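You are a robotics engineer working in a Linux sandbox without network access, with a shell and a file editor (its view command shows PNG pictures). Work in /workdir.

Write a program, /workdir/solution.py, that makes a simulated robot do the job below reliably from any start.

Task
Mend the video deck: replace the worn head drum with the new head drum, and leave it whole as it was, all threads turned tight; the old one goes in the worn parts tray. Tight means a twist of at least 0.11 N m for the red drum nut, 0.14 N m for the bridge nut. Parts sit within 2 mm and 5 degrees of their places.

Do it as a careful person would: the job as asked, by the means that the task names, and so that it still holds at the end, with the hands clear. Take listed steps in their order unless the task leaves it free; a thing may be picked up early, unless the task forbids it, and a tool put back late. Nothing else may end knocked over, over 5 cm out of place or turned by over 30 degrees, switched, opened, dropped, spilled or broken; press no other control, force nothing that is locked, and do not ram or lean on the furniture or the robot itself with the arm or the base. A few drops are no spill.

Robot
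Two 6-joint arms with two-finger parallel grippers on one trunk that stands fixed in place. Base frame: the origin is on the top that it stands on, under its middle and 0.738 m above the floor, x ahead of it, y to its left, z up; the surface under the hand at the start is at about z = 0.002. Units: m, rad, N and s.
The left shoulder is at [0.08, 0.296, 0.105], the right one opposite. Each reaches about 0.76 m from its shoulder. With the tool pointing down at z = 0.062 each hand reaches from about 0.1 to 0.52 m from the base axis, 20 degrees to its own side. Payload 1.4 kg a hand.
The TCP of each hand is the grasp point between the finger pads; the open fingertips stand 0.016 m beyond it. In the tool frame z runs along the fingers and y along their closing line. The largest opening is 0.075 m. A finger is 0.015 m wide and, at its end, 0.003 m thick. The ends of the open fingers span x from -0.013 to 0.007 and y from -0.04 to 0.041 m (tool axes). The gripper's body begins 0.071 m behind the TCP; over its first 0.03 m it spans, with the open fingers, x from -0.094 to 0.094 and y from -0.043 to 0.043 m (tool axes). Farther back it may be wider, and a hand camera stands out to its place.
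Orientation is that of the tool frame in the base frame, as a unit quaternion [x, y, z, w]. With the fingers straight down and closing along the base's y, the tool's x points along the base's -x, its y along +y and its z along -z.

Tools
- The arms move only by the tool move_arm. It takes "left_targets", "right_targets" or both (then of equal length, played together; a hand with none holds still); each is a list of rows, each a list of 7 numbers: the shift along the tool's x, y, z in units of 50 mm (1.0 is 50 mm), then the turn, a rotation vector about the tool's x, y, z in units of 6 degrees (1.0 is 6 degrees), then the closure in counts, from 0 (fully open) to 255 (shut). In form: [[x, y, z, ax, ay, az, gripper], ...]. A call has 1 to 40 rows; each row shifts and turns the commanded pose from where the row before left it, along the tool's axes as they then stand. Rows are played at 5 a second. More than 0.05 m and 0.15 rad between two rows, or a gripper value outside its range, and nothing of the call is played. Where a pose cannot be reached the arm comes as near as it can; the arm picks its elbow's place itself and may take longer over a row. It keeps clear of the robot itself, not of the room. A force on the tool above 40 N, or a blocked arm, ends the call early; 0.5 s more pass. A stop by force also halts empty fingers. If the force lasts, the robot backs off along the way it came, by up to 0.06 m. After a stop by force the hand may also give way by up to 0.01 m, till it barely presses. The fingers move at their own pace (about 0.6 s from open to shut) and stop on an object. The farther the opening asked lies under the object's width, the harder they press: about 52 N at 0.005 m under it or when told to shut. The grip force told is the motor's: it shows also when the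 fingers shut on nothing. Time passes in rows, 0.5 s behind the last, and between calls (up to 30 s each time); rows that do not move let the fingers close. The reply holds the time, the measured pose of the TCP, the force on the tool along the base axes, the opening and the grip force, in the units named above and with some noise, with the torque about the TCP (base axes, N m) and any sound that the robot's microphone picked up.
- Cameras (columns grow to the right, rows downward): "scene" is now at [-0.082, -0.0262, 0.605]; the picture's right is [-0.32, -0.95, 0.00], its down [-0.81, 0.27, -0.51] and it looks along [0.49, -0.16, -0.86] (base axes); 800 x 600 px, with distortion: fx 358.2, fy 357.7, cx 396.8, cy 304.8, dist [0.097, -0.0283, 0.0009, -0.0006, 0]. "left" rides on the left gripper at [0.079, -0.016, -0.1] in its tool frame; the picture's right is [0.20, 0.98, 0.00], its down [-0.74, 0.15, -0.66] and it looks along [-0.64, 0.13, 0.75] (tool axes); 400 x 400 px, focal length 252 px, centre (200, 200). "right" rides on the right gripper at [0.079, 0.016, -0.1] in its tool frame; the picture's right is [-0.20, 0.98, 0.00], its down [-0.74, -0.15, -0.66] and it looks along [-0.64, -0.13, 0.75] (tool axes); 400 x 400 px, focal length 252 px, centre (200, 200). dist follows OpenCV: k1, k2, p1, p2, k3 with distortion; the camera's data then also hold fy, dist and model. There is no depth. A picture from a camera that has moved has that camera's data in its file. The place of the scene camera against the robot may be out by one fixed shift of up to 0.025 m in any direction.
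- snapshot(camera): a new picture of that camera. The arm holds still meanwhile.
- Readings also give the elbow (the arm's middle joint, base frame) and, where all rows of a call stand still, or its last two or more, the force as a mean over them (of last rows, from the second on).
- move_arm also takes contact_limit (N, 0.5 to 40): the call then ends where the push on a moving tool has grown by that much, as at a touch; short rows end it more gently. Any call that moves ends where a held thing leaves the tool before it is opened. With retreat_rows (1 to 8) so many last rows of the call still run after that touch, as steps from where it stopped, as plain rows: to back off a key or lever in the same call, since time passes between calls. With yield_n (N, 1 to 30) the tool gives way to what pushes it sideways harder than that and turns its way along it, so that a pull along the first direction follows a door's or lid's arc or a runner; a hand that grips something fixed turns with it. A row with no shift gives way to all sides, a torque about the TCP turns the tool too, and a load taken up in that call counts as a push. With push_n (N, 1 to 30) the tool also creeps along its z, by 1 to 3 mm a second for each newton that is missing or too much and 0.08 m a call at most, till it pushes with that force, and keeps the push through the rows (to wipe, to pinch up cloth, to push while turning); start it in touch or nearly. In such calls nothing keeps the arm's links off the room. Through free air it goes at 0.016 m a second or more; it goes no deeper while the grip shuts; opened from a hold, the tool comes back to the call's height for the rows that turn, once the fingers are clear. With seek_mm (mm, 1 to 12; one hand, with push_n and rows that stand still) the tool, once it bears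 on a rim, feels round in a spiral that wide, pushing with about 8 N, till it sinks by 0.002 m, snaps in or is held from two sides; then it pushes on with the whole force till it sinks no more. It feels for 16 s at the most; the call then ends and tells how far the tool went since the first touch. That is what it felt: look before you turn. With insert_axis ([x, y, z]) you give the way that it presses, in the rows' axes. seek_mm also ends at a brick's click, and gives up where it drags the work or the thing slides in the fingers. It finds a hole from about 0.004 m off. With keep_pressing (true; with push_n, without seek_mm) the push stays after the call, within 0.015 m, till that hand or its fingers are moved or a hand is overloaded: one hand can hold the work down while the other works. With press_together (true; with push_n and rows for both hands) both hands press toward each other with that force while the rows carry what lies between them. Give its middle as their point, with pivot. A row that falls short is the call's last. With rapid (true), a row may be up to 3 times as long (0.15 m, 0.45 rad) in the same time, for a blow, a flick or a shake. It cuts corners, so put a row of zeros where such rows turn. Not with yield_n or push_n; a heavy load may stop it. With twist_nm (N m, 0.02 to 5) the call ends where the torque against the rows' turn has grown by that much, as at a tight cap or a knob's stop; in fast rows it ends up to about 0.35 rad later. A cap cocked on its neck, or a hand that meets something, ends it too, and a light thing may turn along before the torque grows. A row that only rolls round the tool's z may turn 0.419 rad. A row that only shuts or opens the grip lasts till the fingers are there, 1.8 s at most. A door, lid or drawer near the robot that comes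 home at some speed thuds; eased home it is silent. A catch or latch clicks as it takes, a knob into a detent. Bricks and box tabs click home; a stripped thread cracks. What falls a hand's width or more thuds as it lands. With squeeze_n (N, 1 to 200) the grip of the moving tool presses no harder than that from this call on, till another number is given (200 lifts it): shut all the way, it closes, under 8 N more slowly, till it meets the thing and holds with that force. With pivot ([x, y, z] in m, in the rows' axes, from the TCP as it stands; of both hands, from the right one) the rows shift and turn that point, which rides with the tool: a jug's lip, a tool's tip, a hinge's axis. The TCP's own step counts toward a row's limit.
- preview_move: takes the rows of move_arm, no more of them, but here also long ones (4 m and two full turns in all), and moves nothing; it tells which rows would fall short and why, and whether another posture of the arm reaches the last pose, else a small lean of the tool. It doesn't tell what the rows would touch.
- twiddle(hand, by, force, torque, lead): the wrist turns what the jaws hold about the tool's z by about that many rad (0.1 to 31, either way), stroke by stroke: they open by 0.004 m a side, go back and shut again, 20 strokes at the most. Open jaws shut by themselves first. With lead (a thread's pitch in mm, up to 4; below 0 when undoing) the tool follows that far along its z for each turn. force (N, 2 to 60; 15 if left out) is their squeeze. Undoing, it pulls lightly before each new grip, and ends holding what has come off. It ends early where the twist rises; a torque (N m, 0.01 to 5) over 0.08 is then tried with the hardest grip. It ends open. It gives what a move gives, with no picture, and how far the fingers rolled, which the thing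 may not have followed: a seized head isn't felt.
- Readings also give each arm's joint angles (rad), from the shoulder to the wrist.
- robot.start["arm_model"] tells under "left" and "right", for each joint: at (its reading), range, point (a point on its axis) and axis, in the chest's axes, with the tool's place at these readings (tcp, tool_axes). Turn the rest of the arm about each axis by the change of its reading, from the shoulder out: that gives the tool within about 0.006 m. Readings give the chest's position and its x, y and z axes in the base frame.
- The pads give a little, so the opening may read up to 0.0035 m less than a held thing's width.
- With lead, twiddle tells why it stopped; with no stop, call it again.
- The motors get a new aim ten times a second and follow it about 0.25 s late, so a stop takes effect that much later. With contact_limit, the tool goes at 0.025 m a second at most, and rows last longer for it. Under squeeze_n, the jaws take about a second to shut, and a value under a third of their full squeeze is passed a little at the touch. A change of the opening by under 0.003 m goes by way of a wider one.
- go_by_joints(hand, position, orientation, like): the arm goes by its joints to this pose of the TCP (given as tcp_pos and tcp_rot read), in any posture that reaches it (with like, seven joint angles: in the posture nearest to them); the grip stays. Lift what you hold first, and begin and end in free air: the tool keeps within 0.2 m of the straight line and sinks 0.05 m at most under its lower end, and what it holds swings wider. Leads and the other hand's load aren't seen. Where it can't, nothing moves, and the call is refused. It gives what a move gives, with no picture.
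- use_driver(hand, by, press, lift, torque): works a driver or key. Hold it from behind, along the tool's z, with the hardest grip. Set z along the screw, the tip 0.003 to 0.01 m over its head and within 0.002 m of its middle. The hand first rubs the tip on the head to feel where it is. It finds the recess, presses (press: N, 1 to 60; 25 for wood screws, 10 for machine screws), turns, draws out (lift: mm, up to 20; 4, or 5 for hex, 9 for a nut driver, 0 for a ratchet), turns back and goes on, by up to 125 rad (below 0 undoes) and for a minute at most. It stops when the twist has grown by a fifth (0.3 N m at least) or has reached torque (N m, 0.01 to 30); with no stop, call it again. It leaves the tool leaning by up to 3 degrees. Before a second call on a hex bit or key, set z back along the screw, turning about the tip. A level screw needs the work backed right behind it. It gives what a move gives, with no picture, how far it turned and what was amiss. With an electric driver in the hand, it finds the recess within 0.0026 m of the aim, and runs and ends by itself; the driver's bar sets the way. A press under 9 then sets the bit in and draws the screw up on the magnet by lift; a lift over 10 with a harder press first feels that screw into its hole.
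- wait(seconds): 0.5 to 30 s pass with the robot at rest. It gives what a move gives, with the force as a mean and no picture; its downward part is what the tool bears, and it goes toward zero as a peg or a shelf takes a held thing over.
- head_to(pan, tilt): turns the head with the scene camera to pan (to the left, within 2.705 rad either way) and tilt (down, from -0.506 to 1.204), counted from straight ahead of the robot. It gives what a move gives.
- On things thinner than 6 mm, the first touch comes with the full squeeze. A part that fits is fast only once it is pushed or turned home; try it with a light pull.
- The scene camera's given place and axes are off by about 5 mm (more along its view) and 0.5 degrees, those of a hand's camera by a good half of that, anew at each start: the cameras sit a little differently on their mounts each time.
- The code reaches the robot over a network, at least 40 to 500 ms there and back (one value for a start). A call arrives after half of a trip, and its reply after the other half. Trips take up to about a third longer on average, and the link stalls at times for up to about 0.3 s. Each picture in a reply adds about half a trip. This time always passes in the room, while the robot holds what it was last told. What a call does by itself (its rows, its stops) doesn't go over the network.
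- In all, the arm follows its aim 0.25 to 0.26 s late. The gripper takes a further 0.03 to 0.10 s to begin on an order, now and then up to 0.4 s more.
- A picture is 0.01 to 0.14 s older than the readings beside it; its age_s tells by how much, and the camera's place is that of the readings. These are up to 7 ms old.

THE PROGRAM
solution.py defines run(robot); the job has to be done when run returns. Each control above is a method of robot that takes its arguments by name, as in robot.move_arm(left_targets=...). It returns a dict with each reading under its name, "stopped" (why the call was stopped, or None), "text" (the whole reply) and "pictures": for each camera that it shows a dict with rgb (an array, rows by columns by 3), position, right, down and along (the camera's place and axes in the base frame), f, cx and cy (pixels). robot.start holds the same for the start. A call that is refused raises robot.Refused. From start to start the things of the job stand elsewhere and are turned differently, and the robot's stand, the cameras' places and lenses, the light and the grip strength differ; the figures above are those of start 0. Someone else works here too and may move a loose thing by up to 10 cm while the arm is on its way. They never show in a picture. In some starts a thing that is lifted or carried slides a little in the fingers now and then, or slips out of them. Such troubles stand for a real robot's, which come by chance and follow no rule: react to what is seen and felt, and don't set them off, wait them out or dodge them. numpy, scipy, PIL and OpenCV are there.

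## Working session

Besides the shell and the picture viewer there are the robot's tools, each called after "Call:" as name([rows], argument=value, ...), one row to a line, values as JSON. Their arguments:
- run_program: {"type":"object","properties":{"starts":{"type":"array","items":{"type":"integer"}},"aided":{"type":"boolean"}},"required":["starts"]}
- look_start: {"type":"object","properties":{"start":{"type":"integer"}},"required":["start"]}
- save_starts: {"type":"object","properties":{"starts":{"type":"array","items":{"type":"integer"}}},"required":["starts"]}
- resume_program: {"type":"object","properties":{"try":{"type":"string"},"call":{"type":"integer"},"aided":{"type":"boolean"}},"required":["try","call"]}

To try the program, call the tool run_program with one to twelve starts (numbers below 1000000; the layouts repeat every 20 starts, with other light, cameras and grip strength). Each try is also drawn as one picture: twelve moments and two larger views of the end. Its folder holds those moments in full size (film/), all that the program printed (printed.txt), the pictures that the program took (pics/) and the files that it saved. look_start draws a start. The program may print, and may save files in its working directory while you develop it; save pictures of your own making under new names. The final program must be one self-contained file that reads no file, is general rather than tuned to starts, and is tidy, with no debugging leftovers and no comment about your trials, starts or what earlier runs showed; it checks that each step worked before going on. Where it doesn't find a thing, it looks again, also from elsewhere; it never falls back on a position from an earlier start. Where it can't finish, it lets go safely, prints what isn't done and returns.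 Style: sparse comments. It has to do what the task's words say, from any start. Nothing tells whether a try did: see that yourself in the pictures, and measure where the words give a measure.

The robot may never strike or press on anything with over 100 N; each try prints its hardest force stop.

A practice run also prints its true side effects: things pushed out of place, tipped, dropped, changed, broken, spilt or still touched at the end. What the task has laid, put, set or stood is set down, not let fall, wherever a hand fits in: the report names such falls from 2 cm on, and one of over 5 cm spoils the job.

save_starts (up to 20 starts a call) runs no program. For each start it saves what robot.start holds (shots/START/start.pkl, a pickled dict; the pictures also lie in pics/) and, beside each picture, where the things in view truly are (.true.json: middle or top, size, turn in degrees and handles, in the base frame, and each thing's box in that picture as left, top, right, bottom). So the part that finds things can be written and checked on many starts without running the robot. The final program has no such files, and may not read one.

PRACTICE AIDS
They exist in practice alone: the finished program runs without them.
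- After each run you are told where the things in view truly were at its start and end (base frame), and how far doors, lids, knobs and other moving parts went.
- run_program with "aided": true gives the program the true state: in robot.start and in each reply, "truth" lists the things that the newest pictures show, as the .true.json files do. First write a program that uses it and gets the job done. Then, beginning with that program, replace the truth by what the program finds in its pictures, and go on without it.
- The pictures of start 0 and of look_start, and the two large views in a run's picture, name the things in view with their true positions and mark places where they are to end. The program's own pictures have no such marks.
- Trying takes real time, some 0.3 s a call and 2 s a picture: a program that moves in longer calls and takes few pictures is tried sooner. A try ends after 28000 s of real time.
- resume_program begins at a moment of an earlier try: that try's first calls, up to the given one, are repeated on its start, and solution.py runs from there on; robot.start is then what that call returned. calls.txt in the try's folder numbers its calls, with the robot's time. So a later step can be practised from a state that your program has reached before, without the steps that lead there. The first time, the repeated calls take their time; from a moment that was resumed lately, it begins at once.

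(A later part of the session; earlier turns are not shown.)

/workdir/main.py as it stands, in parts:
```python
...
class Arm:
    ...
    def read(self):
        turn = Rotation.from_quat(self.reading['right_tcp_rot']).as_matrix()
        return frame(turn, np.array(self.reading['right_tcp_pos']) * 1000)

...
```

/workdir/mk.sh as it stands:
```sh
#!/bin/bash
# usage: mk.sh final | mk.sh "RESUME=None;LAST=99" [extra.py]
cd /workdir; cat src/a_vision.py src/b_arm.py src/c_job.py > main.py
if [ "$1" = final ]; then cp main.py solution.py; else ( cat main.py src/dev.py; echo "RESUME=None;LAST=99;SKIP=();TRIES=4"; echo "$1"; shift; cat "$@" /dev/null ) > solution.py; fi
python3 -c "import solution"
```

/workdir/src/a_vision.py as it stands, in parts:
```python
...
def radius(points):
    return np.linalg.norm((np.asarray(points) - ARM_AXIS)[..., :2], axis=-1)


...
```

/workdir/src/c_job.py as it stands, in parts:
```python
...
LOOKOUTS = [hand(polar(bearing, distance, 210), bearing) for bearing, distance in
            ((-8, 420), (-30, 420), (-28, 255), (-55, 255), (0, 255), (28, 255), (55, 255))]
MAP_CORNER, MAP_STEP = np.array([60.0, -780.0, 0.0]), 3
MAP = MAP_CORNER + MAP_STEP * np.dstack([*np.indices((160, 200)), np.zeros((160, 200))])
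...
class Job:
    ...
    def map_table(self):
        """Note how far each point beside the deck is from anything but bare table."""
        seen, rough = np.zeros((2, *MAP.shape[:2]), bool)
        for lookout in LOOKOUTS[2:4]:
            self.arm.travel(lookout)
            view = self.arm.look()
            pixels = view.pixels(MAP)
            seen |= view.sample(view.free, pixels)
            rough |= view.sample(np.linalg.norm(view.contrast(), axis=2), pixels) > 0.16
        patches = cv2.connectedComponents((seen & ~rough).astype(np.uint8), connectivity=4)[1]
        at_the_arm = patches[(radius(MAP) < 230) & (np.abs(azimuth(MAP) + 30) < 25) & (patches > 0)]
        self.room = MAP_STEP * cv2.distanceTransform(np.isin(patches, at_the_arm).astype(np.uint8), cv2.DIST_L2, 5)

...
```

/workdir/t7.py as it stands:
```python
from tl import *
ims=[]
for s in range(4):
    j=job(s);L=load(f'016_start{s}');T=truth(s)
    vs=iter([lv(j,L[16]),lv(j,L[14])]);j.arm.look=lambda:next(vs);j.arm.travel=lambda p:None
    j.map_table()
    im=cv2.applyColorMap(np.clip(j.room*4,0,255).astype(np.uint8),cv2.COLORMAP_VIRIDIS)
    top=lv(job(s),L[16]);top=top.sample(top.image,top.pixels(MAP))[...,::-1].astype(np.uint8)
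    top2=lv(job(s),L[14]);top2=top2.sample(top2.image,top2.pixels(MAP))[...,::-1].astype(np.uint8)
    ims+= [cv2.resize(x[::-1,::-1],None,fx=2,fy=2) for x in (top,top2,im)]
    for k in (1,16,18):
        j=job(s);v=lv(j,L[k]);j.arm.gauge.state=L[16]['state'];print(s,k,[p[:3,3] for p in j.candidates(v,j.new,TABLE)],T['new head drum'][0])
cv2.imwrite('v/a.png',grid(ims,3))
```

View /workdir/v/a.png

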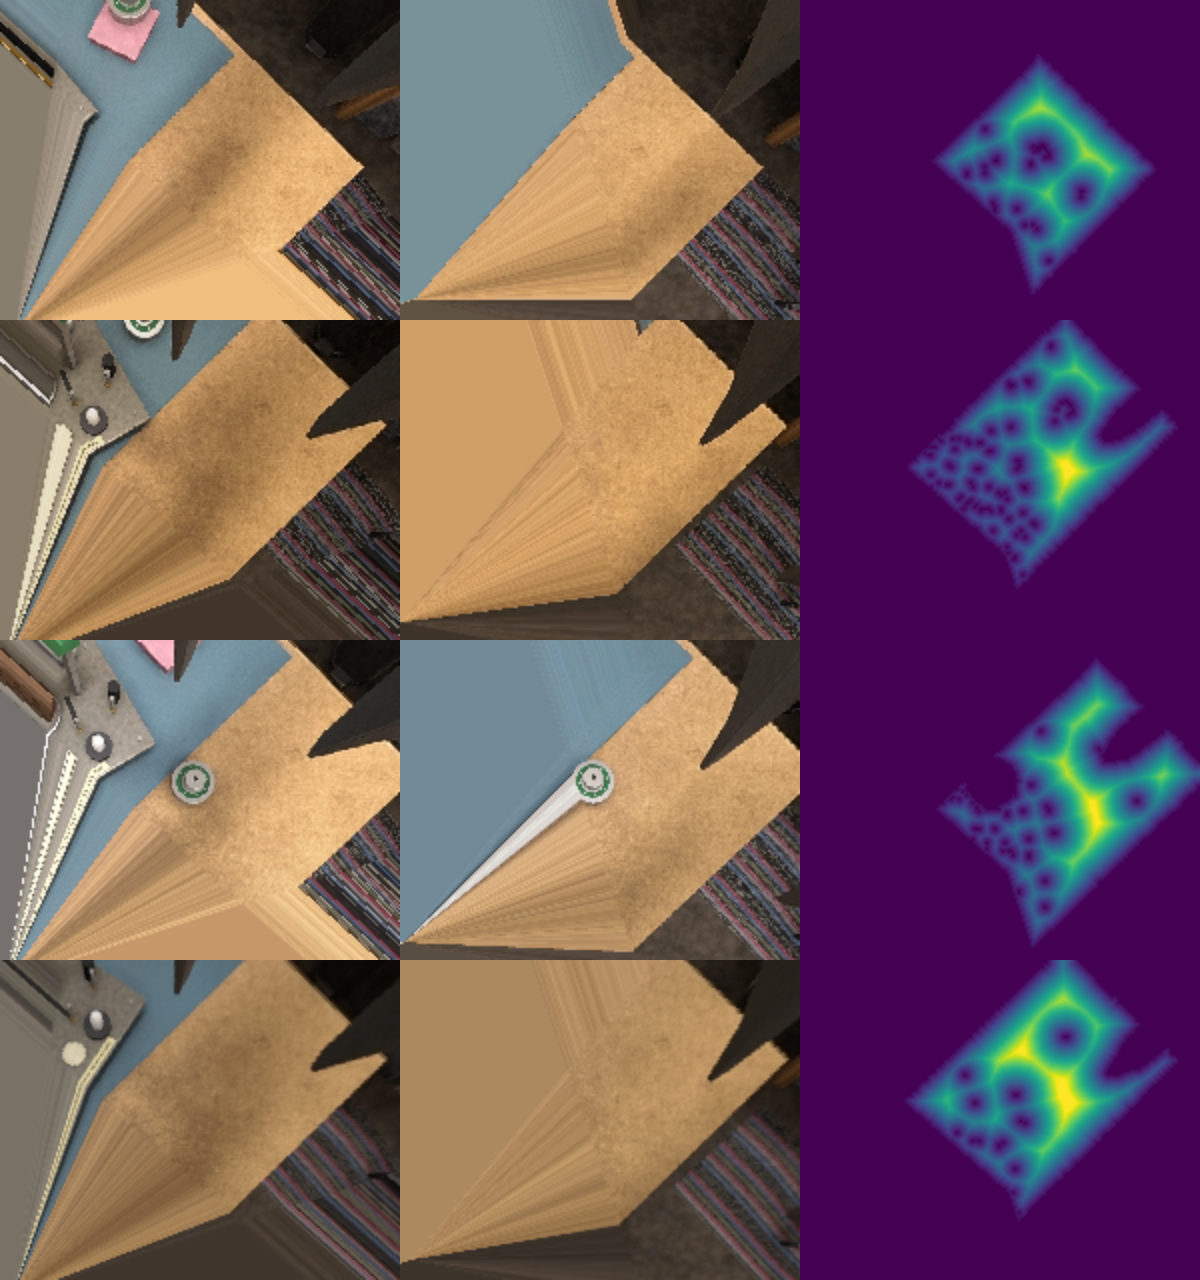

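```bash
cd /workdir; python3 - <<'E'
p='src/c_job.py';s=open(p).read()
s=s.replace("pixels) > 0.16","pixels) > 0.33").replace("(radius(MAP) < 230)","(radius(MAP) < 260)")
s=s.replace("((-8, 420), (-30, 420), (-28, 255), (-55, 255), (0, 255), (28, 255), (55, 255))","((-8, 420), (-30, 420), (-28, 225), (-55, 225), (0, 255), (28, 255), (55, 255))")
open(p,'w').write(s)
E
./mk.sh "TRIES=3"; OMP_NUM_THREADS=1 python3 t7.py >/dev/null; python3 -c "
import cv2
a=cv2.imread('v/a.png');import numpy as np
cv2.imwrite('v/a.png',np.hstack([a[i*320:(i+1)*320,800:] for i in range(4)]))"
```

```text
(no output)
```

View /workdir/v/a.png

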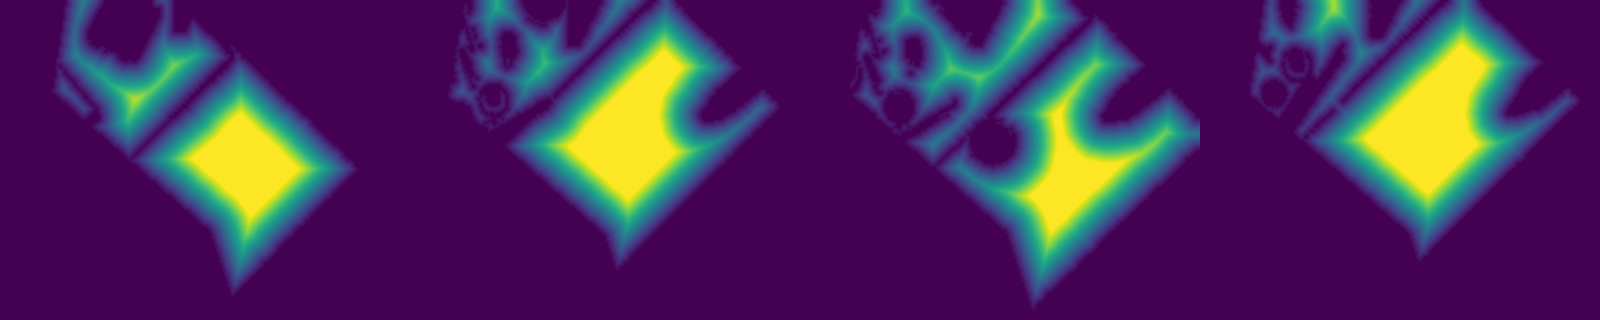

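Call:
run_program(starts=[0,1,2,3])

```text
start 0: the program ran to its end; ended at 941 s after 444 calls; force stops 0; side effects: none; picture: runs/017_start0/film.png
truly, at the start (base frame, m): video deck middle [0.354, -0.177, 0.056], turned -50.0 degrees; new head drum middle [0.522, -0.371, 0.023], turned -13.0 degrees; drum rotor middle [0.373, -0.161, 0.071], turned -50.0 degrees; earth bridge middle [0.373, -0.161, 0.097], turned -50.0 degrees; bridge nut middle [0.332, -0.112, 0.11], turned -50.0 degrees; bridge nut middle [0.414, -0.21, 0.11], turned -50.0 degrees; worn head drum middle [0.373, -0.161, 0.055], turned -50.0 degrees; worn parts tray top [0.128, -0.083, 0.006], turned -28.0 degrees; drum pad middle [0.495, -0.363, 0.007], turned -27.0 degrees; video deck leaflet middle [0.607, -0.055, 0.135], turned -43.0 degrees; worn parts tray middle [0.128, -0.083, 0.017], turned -28.0 degrees
truly, at the end (base frame, m): video deck middle [0.354, -0.178, 0.056], turned -50.0 degrees; new head drum middle [0.373, -0.161, 0.055], turned -17.0 degrees; drum rotor middle [0.373, -0.161, 0.071], turned -90.0 degrees; earth bridge middle [0.41, -0.355, 0.008], turned 51.0 degrees; red drum nut middle [0.373, -0.162, 0.083], turned 30.0 degrees; bridge nut middle [0.314, -0.345, 0.009], turned -122.0 degrees; worn head drum middle [0.127, -0.082, 0.017], turned 62.0 degrees; worn parts tray top [0.128, -0.083, 0.006], turned -28.0 degrees; video deck leaflet middle [0.607, -0.055, 0.135], turned -43.0 degrees; drum pad middle [0.495, -0.362, 0.007], turned -27.0 degrees; worn parts tray middle [0.128, -0.083, 0.017], turned -28.0 degrees
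GAVE UP in fit the drum nut the arm stopped: stopped in row 11 (right hand): the held thing left the tool; the commanded pose is now the measured one
mishaps: ['the arm stopped: stopped in row 1 (right hand): the held thing left the tool; the commanded pose is now the measured one call 417', 'the arm stopped: stopped in row 11 (right hand): the held thing left the tool; the commanded pose is now the measured one call 430', 'the arm stopped: stopped in row 11 (right hand): the held thing left the tool; the commanded pose is now the measured one call 444']

start 1: the program ran to its end; ended at 826 s after 282 calls; force stops 0; side effects: none; picture: runs/017_start1/film.png
truly, at the start (base frame, m): video deck middle [0.407, -0.25, 0.056], turned -60.0 degrees; new head drum middle [0.542, -0.39, 0.022], turned -114.0 degrees; drum rotor middle [0.429, -0.237, 0.071], turned -60.0 degrees; earth bridge middle [0.429, -0.237, 0.097], turned -60.0 degrees; red drum nut middle [0.429, -0.237, 0.083], turned -60.0 degrees; bridge nut middle [0.397, -0.182, 0.11], turned -60.0 degrees; bridge nut middle [0.461, -0.293, 0.11], turned -60.0 degrees; worn head drum middle [0.429, -0.237, 0.055], turned -60.0 degrees; worn parts tray top [0.266, -0.004, 0.006], turned -64.0 degrees; drum pad middle [0.588, -0.391, 0.007], turned -74.0 degrees; worn parts tray middle [0.266, -0.004, 0.017], turned -64.0 degrees; video deck leaflet middle [0.557, 0.052, 0.135], turned -49.0 degrees
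truly, at the end (base frame, m): video deck middle [0.408, -0.25, 0.056], turned -60.0 degrees; new head drum middle [0.542, -0.39, 0.022], turned -114.0 degrees; drum rotor middle [0.311, -0.508, 0.005], turned -73.0 degrees; earth bridge middle [0.329, -0.445, 0.006], turned 0.0 degrees; red drum nut middle [0.213, -0.472, 0.007], turned -37.0 degrees; bridge nut middle [0.318, -0.356, 0.007], turned -34.0 degrees; bridge nut middle [0.283, -0.391, 0.007], turned -26.0 degrees; worn head drum middle [0.265, -0.004, 0.017], turned 26.0 degrees; worn parts tray top [0.266, -0.004, 0.006], turned -64.0 degrees; drum pad middle [0.588, -0.391, 0.007], turned -74.0 degrees; worn parts tray middle [0.266, -0.004, 0.017], turned -64.0 degrees; video deck leaflet middle [0.557, 0.052, 0.135], turned -49.0 degrees
GAVE UP in fit the new head drum the new head drum has been moved
mishaps: ['the new head drum has been moved call 262', 'the new head drum has been moved call 272', 'the new head drum has been moved call 282']

start 2: the program ran to its end; ended at 1316 s after 597 calls; force stops 0; side effects: none; picture: runs/017_start2/film.png
truly, at the start (base frame, m): video deck middle [0.396, -0.248, 0.056], turned -58.0 degrees; new head drum middle [0.337, -0.454, 0.011], turned 13.0 degrees; drum rotor middle [0.417, -0.235, 0.071], turned -58.0 degrees; earth bridge middle [0.417, -0.235, 0.097], turned -58.0 degrees; red drum nut middle [0.417, -0.235, 0.083], turned -58.0 degrees; bridge nut middle [0.383, -0.18, 0.11], turned -58.0 degrees; bridge nut middle [0.451, -0.289, 0.11], turned -58.0 degrees; worn head drum middle [0.417, -0.235, 0.055], turned -58.0 degrees; worn parts tray top [0.26, -0.028, 0.006], turned -60.0 degrees; drum pad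 middle [0.552, -0.413, 0.007], turned -45.0 degrees; video deck leaflet middle [0.642, -0.137, 0.135], turned -40.0 degrees; worn parts tray middle [0.26, -0.028, 0.017], turned -60.0 degrees
truly, at the end (base frame, m): video deck middle [0.395, -0.247, 0.056], turned -58.0 degrees; new head drum middle [0.416, -0.234, 0.055], turned -16.0 degrees; drum rotor middle [0.416, -0.234, 0.071], turned -98.0 degrees; earth bridge middle [0.416, -0.234, 0.097], turned -58.0 degrees; bridge nut middle [0.382, -0.18, 0.11], turned 16.0 degrees; bridge nut middle [0.45, -0.288, 0.11], turned -71.0 degrees; worn head drum middle [0.259, -0.027, 0.017], turned 30.0 degrees; worn parts tray top [0.26, -0.028, 0.006], turned -60.0 degrees; worn parts tray middle [0.26, -0.028, 0.017], turned -60.0 degrees
all steps done
mishaps: []

start 3: the program ran to its end; ended at 1430 s after 652 calls; force stops 0; side effects: none; picture: runs/017_start3/film.png
truly, at the start (base frame, m): video deck middle [0.413, -0.254, 0.056], turned -34.0 degrees; new head drum middle [0.704, -0.327, 0.019], turned 38.0 degrees; drum rotor middle [0.427, -0.233, 0.071], turned -34.0 degrees; earth bridge middle [0.427, -0.233, 0.097], turned -34.0 degrees; red drum nut middle [0.427, -0.233, 0.083], turned -34.0 degrees; bridge nut middle [0.374, -0.198, 0.11], turned -34.0 degrees; bridge nut middle [0.48, -0.269, 0.11], turned -34.0 degrees; worn head drum middle [0.427, -0.233, 0.055], turned -34.0 degrees; worn parts tray top [0.227, -0.09, 0.006], turned -70.0 degrees; drum pad middle [0.641, -0.32, 0.007], turned -17.0 degrees; worn parts tray middle [0.227, -0.09, 0.017], turned -70.0 degrees; video deck leaflet middle [0.617, -0.013, 0.135], turned -49.0 degrees
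truly, at the end (base frame, m): video deck middle [0.414, -0.255, 0.056], turned -34.0 degrees; new head drum middle [0.427, -0.234, 0.055], turned 65.0 degrees; drum rotor middle [0.428, -0.234, 0.071], turned 131.0 degrees; earth bridge middle [0.427, -0.234, 0.097], turned -34.0 degrees; bridge nut middle [0.374, -0.198, 0.11], turned -11.0 degrees; bridge nut middle [0.481, -0.27, 0.11], turned 40.0 degrees; worn head drum middle [0.227, -0.09, 0.017], turned 20.0 degrees; worn parts tray top [0.227, -0.09, 0.006], turned -70.0 degrees; worn parts tray middle [0.227, -0.09, 0.017], turned -70.0 degrees; video deck leaflet middle [0.617, -0.013, 0.135], turned -49.0 degrees
all steps done
mishaps: ['the rotor has been moved call 326', 'the arm stopped: stopped in row 17 (right hand): the held thing left the tool; the commanded pose is now the measured one call 559']
```

```bash
cd /workdir; grep -h "===" runs/017_start3/out.txt; awk '/STEP 9/,0' runs/017_start0/out.txt | cut -c1-210 | head -130
```

```text
=== STEP 0 find the deck, the tray and the new head drum call 0 t 0.0 real 0
=== STEP 1 take off the first bridge nut call 34 t 113.1 real 167
=== STEP 2 take off the second bridge nut call 78 t 258.5 real 402
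=== STEP 3 take off the bridge call 116 t 385.6 real 585
=== STEP 4 take off the drum nut call 141 t 419.7 real 622
=== STEP 5 take off the rotor call 185 t 562.1 real 890
=== STEP 6 put the worn head drum in the tray call 211 t 598.3 real 939
=== STEP 7 fit the new head drum call 242 t 643.5 real 1004
=== STEP 8 fit the rotor call 320 t 749.7 real 1147
=== STEP 9 fit the drum nut call 362 t 808.5 real 1223
=== STEP 10 fit the bridge call 418 t 966.8 real 1475
=== STEP 11 fit the second bridge nut call 473 t 1029.2 real 1563
=== STEP 12 fit the first bridge nut call 579 t 1244.9 real 1912
=== STEP 13 check the work call 645 t 1408.9 real 2229
=== END call 652 t 1429.7 real 2243
=== STEP 9 fit the drum nut call 331 t 713.9 real 1097
pick drum nut
 c332 t715.3 n1 deck[-1.1 24.9 96.7] h-50.7 l0.7 lag[-0.8 -0.7  0.2][ 0.  -0.2 -0.4] F[-2.0, -1.3, -0.5] Mz0.03 w74.6
 locate drum nut
  c333 t719.8 n19 deck[ 159.7 -201.3   78.3] h-28.1 l0.7 lag[-0.2 -0.6  3.7][-0.4 -0.6  0. ] F[2.0, -2.0, 1.4] Mz0.02 w74.6
  [pic 63 call 334]
  sight drum nut True [1.0] guess [ 302.5 -429.6   -1.3] -> [ 302.2 -428.9   -1.3] [  -0.     0.  -100.9]
 choose_grasp 0 [ 300.9 -428.2   18.7] [180.   -0.  152.9]
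 c335 t722.0 n1 deck[ 160.  -202.3   76.1] h-28.4 l0.3 lag[-0.7 -1.5  1.5][-0.3 -0.1 -0.2] F[0.6, 0.3, 0.8] Mz0.02 w38.8
 c336 t724.3 n8 deck[ 158.4 -202.3   44.2] h-27.4 l0.4 lag[-1.5 -1.   2.9][-0.3 -0.3 -0.3] F[-2.0, -0.1, 0.6] Mz0.01 w38.8
 [pic 64 call 337]
 sight drum nut True [1.0] guess [ 302.2 -428.9   -1.3] -> [ 302.9 -427.6   -1.2] [  -0.     0.  -100.9]
 c338 t726.5 n6 deck[ 158.1 -201.1   10.9] h-27.2 l0.4 lag[-1.5 -1.1  1.5][-0.3 -0.2 -0.1] F[0.2, -1.1, 0.3] Mz-0.02 w38.8
 c339 t727.4 n1 deck[ 157.3 -199.6   10.1] h-27.2 l0.4 lag[-2.2 -0.6  2. ][-0.3 -0.2 -0.1] F[-0.5, 0.1, 2.4] Mz0.03 w38.8
 [pic 65 call 340]
 sight drum nut True [0.92] guess [ 302.9 -427.6   -1.2] -> [ 303.6 -427.6   -1.2] [  -0.     0.  -100.9]
 c341 t728.5 n1 deck[ 157.8 -199.7    9.3] h-27.2 l0.4 lag[-2.7 -1.   1.2][-0.3 -0.2 -0.1] F[-0.7, -0.2, 0.6] Mz0.01 w38.8
 c342 t729.4 n1 deck[ 157.  -199.     8.8] h-27.3 l0.1 lag[-3.8 -0.1  0.5][-0.1 -0.  -0.3] F[-1.4, 1.3, 0.1] Mz0.01 w38.8
 c343 t730.2 n1 deck[ 159.4 -198.     9. ] h-27.3 l0.2 lag[-2.7 -0.3  0.1][-0.2 -0.1 -0.4] F[-1.9, 0.3, 0.3] Mz0.0 w38.8
 c344 t731.1 n1 deck[ 159.4 -198.     9.1] h-27.3 l0.3 lag[-1.8 -0.4 -0.2][-0.3 -0.1 -0.6] F[-0.7, 0.2, -1.3] Mz-0.01 w38.8
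 c345 t732.0 n1 deck[ 159.2 -197.7    9. ] h-26.9 l0.4 lag[-0.7 -0.3 -0.6][-0.3 -0.2 -0.4] F[1.3, -1.2, -0.1] Mz0.0 w38.8
 c346 t732.9 n1 deck[ 159.  -198.1    8.7] h-27.1 l0.2 lag[-0.2 -0.2 -1.4][-0.2 -0.1 -0.4] F[0.9, -1.6, 1.7] Mz0.05 w38.8
 [pic 66 call 347]
 sight drum nut True [0.9] guess [ 303.6 -427.6   -1.2] -> [ 303.2 -428.4   -1.1] [  -0.     0.  -100.9]
 c348 t734.6 n1 deck[ 158.6 -198.4    9. ] h-27.1 l0.2 lag[-0.6 -0.1 -1.1][-0.2 -0.1 -0.4] F[1.2, 0.5, 0.1] Mz0.02 w23.0
  [pic 67 call 349]
 carry drum nut [0.73] [-1.4 -0.7 19.5] [ 179.8   -0.2 -106.2]
 c350 t736.3 n4 deck[ 156.7 -198.9   36.9] h-27.1 l0.3 lag[-2.2  1.  -3.2][ 0.1  0.3 -0.4] F[0.3, -0.6, -1.2] Mz-0.02 w22.8
 [pic 68 call 351]
 check_grip True [0.77] [-1.3 -0.7 19.5] [ 179.8   -0.2 -106.2]
insert drum nut
 c352 t743.5 n31 deck[  0.8  24.1 136.2] h83.1 l0.4 lag[ 0.5 -1.4  0.5][ 0.2 -0.1 -0.8] F[-3.3, -2.8, -0.7] Mz0.0 w22.8
 align drum nut 11
  [pic 69 call 353]
  check_grip True [0.83] [-1.3 -0.7 19.6] [ 179.8   -0.2 -106.2]
  watch_deck [0.96, 0.96] deck [ 353.1 -178.4    0.3] -49.90 res [0.1 0.4 0.3] 0.15
  c354 t745.5 n5 deck[ 0.6 25.5 99.6] h83.4 l0.4 lag[ 1.3 -0.7  1.7][ 0.2 -0.1 -0.7] F[1.8, -0.4, -0.2] Mz0.02 w22.8
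  c355 t746.4 n1 deck[-1.3 24.4 95.6] h84.0 l0.3 lag[ 0.5 -0.5 -0.8][-0.1  0.4 -0.7] F[3.1, 1.6, 0.4] Mz-0.04 w22.8
  c356 t747.2 n1 deck[-1.3 24.  95.9] h84.1 l0.3 lag[-0.3 -0.7 -2.6][-0.1  0.4 -0.6] F[-0.7, -0.4, -1.4] Mz-0.04 w22.8
  c357 t748.1 n1 deck[-1.4 25.2 99.1] h84.1 l0.2 lag[-0.5 -0.1 -1.3][-0.1  0.2 -0.6] F[-0.6, 0.3, -1.5] Mz-0.04 w22.8
  c358 t749.0 n1 deck[-1.1 25.4 98.9] h84.1 l0.2 lag[-0.2  0.3 -0.3][ 0.   0.1 -0.5] F[0.2, 0.1, 0.7] Mz0.01 w22.8
  c359 t749.9 n1 deck[-0.6 25.6 98.5] h84.1 l0.3 lag[0.4 0.5 0.2][ 0.1  0.  -0.5] F[0.9, 1.3, 0.1] Mz-0.04 w22.8
  c360 t750.8 n1 deck[-0.4 24.5 97.4] h84.2 l0.2 lag[ 0.4 -0.1 -0.3][-0.1  0.2 -0.4] F[1.2, 0.4, -0.2] Mz-0.02 w22.8
  [pic 70 call 361]
  check_grip True [0.9] [-1.4 -0.7 19.5] [ 179.8   -0.2 -106.2]
  watch_deck [0.97, 0.97] deck [ 353.1 -178.4    0.3] -49.90 res [-0.1  0.   0.7] -0.01
 c362 t752.2 n1 deck[-0.6 24.5 94.3] h84.2 l0.2 lag[0.2 0.1 0. ][-0.1  0.2 -0.4] F[1.2, 1.3, 0.6] Mz-0.06 w22.8
 c363 t753.0 n1 deck[-0.6 24.5 92.2] h84.2 l0.3 lag[0.2 0.1 1.4][ 0.1  0.  -0.4] F[3.9, 1.6, 4.0] Mz0.0 w22.8
 c364 t753.9 n1 deck[-0.5 24.5 92.1] h84.3 l0.6 lag[ 0.2 -0.   4.8][ 0.2 -0.3 -0.3] F[1.8, 0.7, 3.3] Mz0.0 w22.8
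 c365 t754.8 n1 deck[-0.6 24.6 91.7] h84.3 l1.1 lag[0.2 0.  8.1][ 0.5 -0.6 -0.3] F[1.4, 0.8, 5.4] Mz-0.01 w22.8
 c366 t759.3 n19 deck[-0.5 26.2 91.4] h-35.2 l0.7 lag[0.2 1.2 7.8][ 0.4 -0.5  0.3] F[-1.5, -1.2, 4.1] Mz0.1 w22.8
  c367 t760.8 n4 deck[ -1.   24.6 101.5] h-35.4 l0.1 lag[-1.3  0.6  0.3][0.2 0.2 0. ] F[-2.2, -1.3, -1.8] Mz0.01 w22.8
 comes_away True
 c368 t765.4 n19 deck[  0.2  24.9 103.4] h83.9 l0.1 lag[ 1.  -0.2 -1.9][-0.2  0.2 -0.7] F[7.6, 2.6, 2.2] Mz-0.07 w22.8
 align drum nut 11
  [pic 71 call 369]
  check_grip True [0.83] [-1.3 -0.6 19.5] [ 179.8   -0.2 -106.2]
  watch_deck [0.98, 0.98] deck [ 352.8 -178.3    0.3] -49.86 res [-0.3  0.5  0.7] 0.16
  c370 t766.7 n1 deck[ 0.2 24.4 96.8] h84.1 l0.2 lag[ 1.  -0.6 -1.2][-0.1  0.1 -0.6] F[5.3, 3.5, 1.9] Mz-0.01 w22.8
  c371 t767.5 n1 deck[-1.1 24.4 96.8] h84.2 l0.1 lag[ 0.7 -0.7 -2.4][-0.1  0.1 -0.5] F[-2.7, -1.4, -1.4] Mz0.01 w22.8
  c372 t768.5 n1 deck[-1.5 24.4 98. ] h84.2 l0.1 lag[ 0.2 -0.5 -2.4][-0.1  0.1 -0.4] F[-1.2, -1.3, -2.0] Mz-0.01 w22.8
  c373 t769.3 n1 deck[-1.6 24.6 98. ] h84.3 l0.2 lag[-0.2 -0.3 -2.5][-0.1  0.1 -0.3] F[0.0, -0.8, -1.4] Mz-0.04 w22.8
  c374 t770.2 n1 deck[-0.4 24.5 99.2] h84.1 l0.2 lag[ 0.1 -0.9 -1.4][ 0.   0.1 -0.4] F[-5.6, -2.2, -2.7] Mz0.05 w22.8
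  c375 t771.1 n1 deck[-1.7 25.2 99.5] h84.2 l0.4 lag[ 0.  -0.1 -0.2][ 0.1 -0.1 -0.3] F[3.2, 1.0, 0.9] Mz0.09 w22.8
  c376 t772.0 n1 deck[-0.6 25.1 99.3] h84.1 l0.4 lag[ 0.6 -0.3  0.9][ 0.1 -0.1 -0.3] F[0.1, 0.4, 0.0] Mz-0.01 w22.8
  [pic 72 call 377]
  check_grip True [0.9] [-1.4 -0.7 19.5] [ 179.8   -0.2 -106.2]
  watch_deck [0.96, 0.96] deck [ 352.9 -178.4    0.3] -49.87 res [ 0.2 -0.4  0.3] -0.07
  c378 t773.2 n1 deck[ 0.1 24.6 97.8] h84.1 l0.2 lag[ 0.3 -0.2 -0.3][-0.1  0.1 -0.1] F[0.3, 0.4, 0.3] Mz0.0 w22.8
  [pic 73 call 379]
  check_grip True [0.87] [-1.4 -0.7 19.5] [ 179.8   -0.2 -106.2]
  watch_deck [0.97, 0.97] deck [ 352.8 -178.4    0.3] -49.87 res [-0.2  0.3  0.3] 0.03
  c380 t774.3 n1 deck[-0.1 24.4 98. ] h84.0 l0.2 lag[ 0.4 -1.  -0.1][-0.1  0.1 -0.3] F[-0.7, -0.1, 0.5] Mz-0.01 w22.8
  c381 t775.2 n1 deck[-1.2 24.8 98. ] h84.0 l0.2 lag[ 0.3 -0.5  0.1][-0.1  0.1 -0.3] F[-0.5, -0.4, -0.4] Mz0.07 w22.8
  [pic 74 call 382]
  check_grip True [0.9] [-1.4 -0.7 19.5] [ 179.8   -0.2 -106.2]
  watch_deck [0.97, 0.97] deck [ 352.8 -178.4    0.3] -49.87 res [-0.1 -0.1  0.3] -0.04
  c383 t776.5 n1 deck[-1.1 24.7 98.1] h84.0 l0.1 lag[ 0.3 -0.3  0.2][-0.1  0.1 -0.2] F[0.1, -0.3, -0.2] Mz0.0 w22.8
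  c384 t777.4 n1 deck[-1.1 24.7 98.1] h84.0 l0.1 lag[0.2 0.2 0.4][-0.1  0.1 -0.2] F[-1.1, 0.8, -0.7] Mz0.03 w22.8
  c385 t778.3 n1 deck[-0.5 24.8 98. ] h83.8 l0.1 lag[0.5 0.3 0.6][-0.1  0.1 -0.3] F[0.5, 0.8, 0.9] Mz0.02 w22.8
  [pic 75 call 386]
  check_grip True [0.9] [-1.4 -0.7 19.5] [ 179.8   -0.2 -106.2]
  watch_deck [0.96, 0.96] deck [ 352.8 -178.5    0.3] -49.89 res [ 0.1 -0.4  0.3] -0.09
 c387 t779.5 n1 deck[-0.6 25.  95.4] h83.9 l0.3 lag[0.7 0.4 1.5][-0.  -0.  -0.2] F[0.9, 0.1, 0.7] Mz0.0 w22.8
 c388 t780.4 n1 deck[-1.  25.3 92.1] h84.0 l0.3 lag[0.6 1.  1.7][-0.  -0.  -0.1] F[2.3, 1.1, 1.5] Mz-0.01 w22.8
 c389 t781.3 n1 deck[-0.9 26.7 90.5] h84.0 l0.7 lag[1.7 1.6 3.7][ 0.3 -0.4 -0.1] F[2.6, 1.6, 2.8] Mz0.04 w22.8
 c390 t782.2 n1 deck[-0.7 26.7 90.2] h84.0 l0.9 lag[1.8 1.5 6.9][ 0.4 -0.5 -0.1] F[-0.2, -0.1, 3.8] Mz-0.01 w22.8
 c391 t783.0 n1 deck[-0.8 26.7 90.1] h83.9 l1.3 lag[ 1.7  1.6 10.3][ 0.6 -0.9 -0.2] F[2.1, 1.7, 6.8] Mz0.03 w22.8
 stir 2.5
  c392 t787.3 n17 deck[-1.  26.7 90. ] h83.9 l1.5 lag[ 1.5  1.7 10.2][ 0.7 -1.  -0.2] F[2.1, 0.8, 5.5] Mz-0.03 w22.8
 c393 t788.2 n1 deck[-0.6 26.6 89.9] h84.0 l1.6 lag[ 1.7  1.4 13.6][ 0.8 -1.1 -0.1] F[4.9, 3.0, 9.6] Mz-0.02 w22.8
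 c394 t789.0 n1 deck[-1.3 26.8 89.7] h84.0 l1.8 lag[ 1.4  2.1 16.9][ 0.9 -1.4 -0. ] F[2.0, 1.3, 9.6] Mz0.04 w22.8
 c395 t789.9 n1 deck[-0.9 26.9 89.4] h83.9 l2.2 lag[ 1.7  1.7 20.1][ 1.  -1.7 -0.2] F[1.3, 1.9, 10.8] Mz0.02 w22.8
 c396 t794.5 n19 deck[ 0.3 25.8 88. ] h-35.6 l1.8 lag[-0.9 -4.7 18.8][-0.3 -1.6  0.3] F[3.3, -0.7, 10.6] Mz0.12 w22.6
  c397 t796.3 n6 deck[-0.1 24.4 89.3] h-35.8 l1.2 lag[-2.1 -5.1 -8.3][-1.   0.1  0.1] F[-7.1, -3.1, -7.3] Mz0.07 w22.6
  c398 t798.2 n6 deck[ 0.5 26.  87.6] h-35.9 l1.2 lag[-0.6 -4.8 18.3][-0.3 -1.   0. ] F[4.1, -0.1, 12.7] Mz0.04 w22.6
 comes_away False
 c399 t799.9 n5 deck[ 0.2 25.6 88.5] h-35.9 l0.9 lag[-1.  -4.7  2.4][-0.4 -0.4 -0. ] F[-6.0, -3.8, -2.5] Mz0.02 w22.6
 c400 t801.4 n1 deck[ 0.8 25.6 88.9] h-35.9 l1.2 lag[-0.7 -5.1  2.8][-0.5 -0.8  0. ] F[0.0, 0.4, -0.3] Mz0.0 w39.6
tighten drum nut
 close_in drum nut 60 2.5
  c401 t802.3 n1 deck[ 0.8 25.6 88.9] h-35.9 l1.2 lag[-0.7 -5.1  2.8][-0.5 -0.8  0. ] F[1.1, 0.6, 0.7] Mz-0.02 w39.6
  c402 t806.6 n18 deck[  1.4  24.8 107.4] h83.1 l0.2 lag[ 1.  -1.  -1.7][-0.2 -0.  -1. ] F[-1.8, -1.6, -0.9] Mz0.0 w39.6
   [pic 76 call 403]
   watch_deck [0.94, 0.94] deck [ 352.7 -178.4    0.3] -49.87 res [-0.4  0.4  0.1] 0.13
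  sight_seated drum nut [0.92] h 5.32 [-0.6 -0.1  5.4] [-0.  -0.   0.1]
  c404 t808.2 n3 deck[ 0.1 23.7 91.9] h83.3 l0.1 lag[-0.3 -1.2 -0.1][-0.1  0.  -0.8] F[1.9, 1.4, 0.7] Mz-0.01 w39.6
  c405 t809.0 n1 deck[-0.3 24.3 92. ] h84.0 l0.1 lag[-0.6 -1.6 -0.5][-0.   0.1 -0.7] F[2.2, 0.8, 0.3] Mz-0.01 w39.6
 c406 t810.5 n3 deck[-2.7 25.8 92.5] h74.9 l0.2 lag[-1.   1.2 -0. ][ 0.  -0.2  0.2] F[-3.7, -3.1, -1.8] Mz0.04 w39.6
 c414 t890.0 n300 deck[-0.5 24.4 86.2] h-35.9 l0.5 lag[-0.3 -0.3 -1.9][-0.2  0.5  0.3] F[2.7, 0.4, 0.1] Mz0.04 w22.8
 c415 t894.9 n17 deck[ 5.3 28.2 86.9] h-16.8 l1.2 lag[ 6.2 -2.3 -0.8][-0.6 -1.1  1.4] F[3.3, 0.1, 1.2] Mz0.18 w22.4
 c416 t895.8 n1 deck[ 6.5 28.2 87.2] h-23.2 l1.8 lag[ 6.9 -3.1 -0.4][-0.8 -1.6  1. ] F[4.8, 2.3, 2.1] Mz0.21 w22.1
 >> stopped in row 1 (right hand): the held thing left the tool; the commanded pose is now the measured one
 c417 t897.9 n1 deck[19.2 31.  85.5] h-31.0 l4.6 lag[0. 0. 0.][0. 0. 0.] F[-0.3, -0.9, -0.8] Mz-0.02 w0.0
 !! MISHAP the arm stopped: stopped in row 1 (right hand): the held thing left the tool; the commanded pose is now the measured one call 417
recover
 c419 t900.7 n1 deck[18.5 30.5 86. ] h-31.0 l4.3 lag[-0.8  0.2  0.5][0.2 0.2 0. ] F[0.6, -0.1, -0.5] Mz0.04 w13.9
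 c420 t902.0 n3 deck[ 17.8  28.6 107.2] h-30.9 l4.1 lag[-2.7 -0.5 -3.4][-0.2  0.7  0.1] F[-3.2, -0.6, -2.5] Mz0.01 w13.9
 c421 t903.4 n4 deck[ 18.8  28.5 145.6] h-31.1 l4.4 lag[-2.2 -1.3 -0.3][ 0.2  0.1 -0.1] F[-2.5, -0.6, -1.5] Mz-0.02 w13.9
tighten drum nut
 close_in drum nut 60 2.5
  c423 t905.4 n1 deck[ 19.   28.4 145.7] h-31.1 l4.5 lag[ 0.1 -0.2  0.1][-0.2  0.1 -0. ] F[-0.2, 0.4, 0.6] Mz0.0 w38.9
  c424 t910.5 n22 deck[  1.   24.8 144.3] h83.6 l0.2 lag[ 0.5 -0.9 -1.4][-0.1  0.2 -0.3] F[-3.4, -3.4, -2.1] Mz-0.01 w38.9
  [pic 77 call 425]
  watch_deck [0.94, 0.93] deck [ 352.6 -178.4    0.3] -49.85 res [-0.3  0.   0.3] 0.09
  c426 t912.1 n3 deck[  1.2  25.3 108.9] h83.7 l0.4 lag[ 1.3 -0.8 -1. ][-0.3  0.4 -0.4] F[2.8, 1.5, 1.4] Mz-0.04 w38.9
   [pic 78 call 427]
   watch_deck [0.94, 0.94] deck [ 352.6 -178.4    0.3] -49.84 res [0.1 0.2 0.3] 0.05
  sight_seated drum nut [0.9] h -0.15 [-0.1  0.1  0.2] [ 0. -0.  0.]
  c428 t913.9 n4 deck[ 0.1 25.  86.2] h83.9 l0.2 lag[ 0.1 -0.3 -1. ][-0.1  0.2 -0. ] F[3.9, 1.8, 1.6] Mz0.01 w38.9
```

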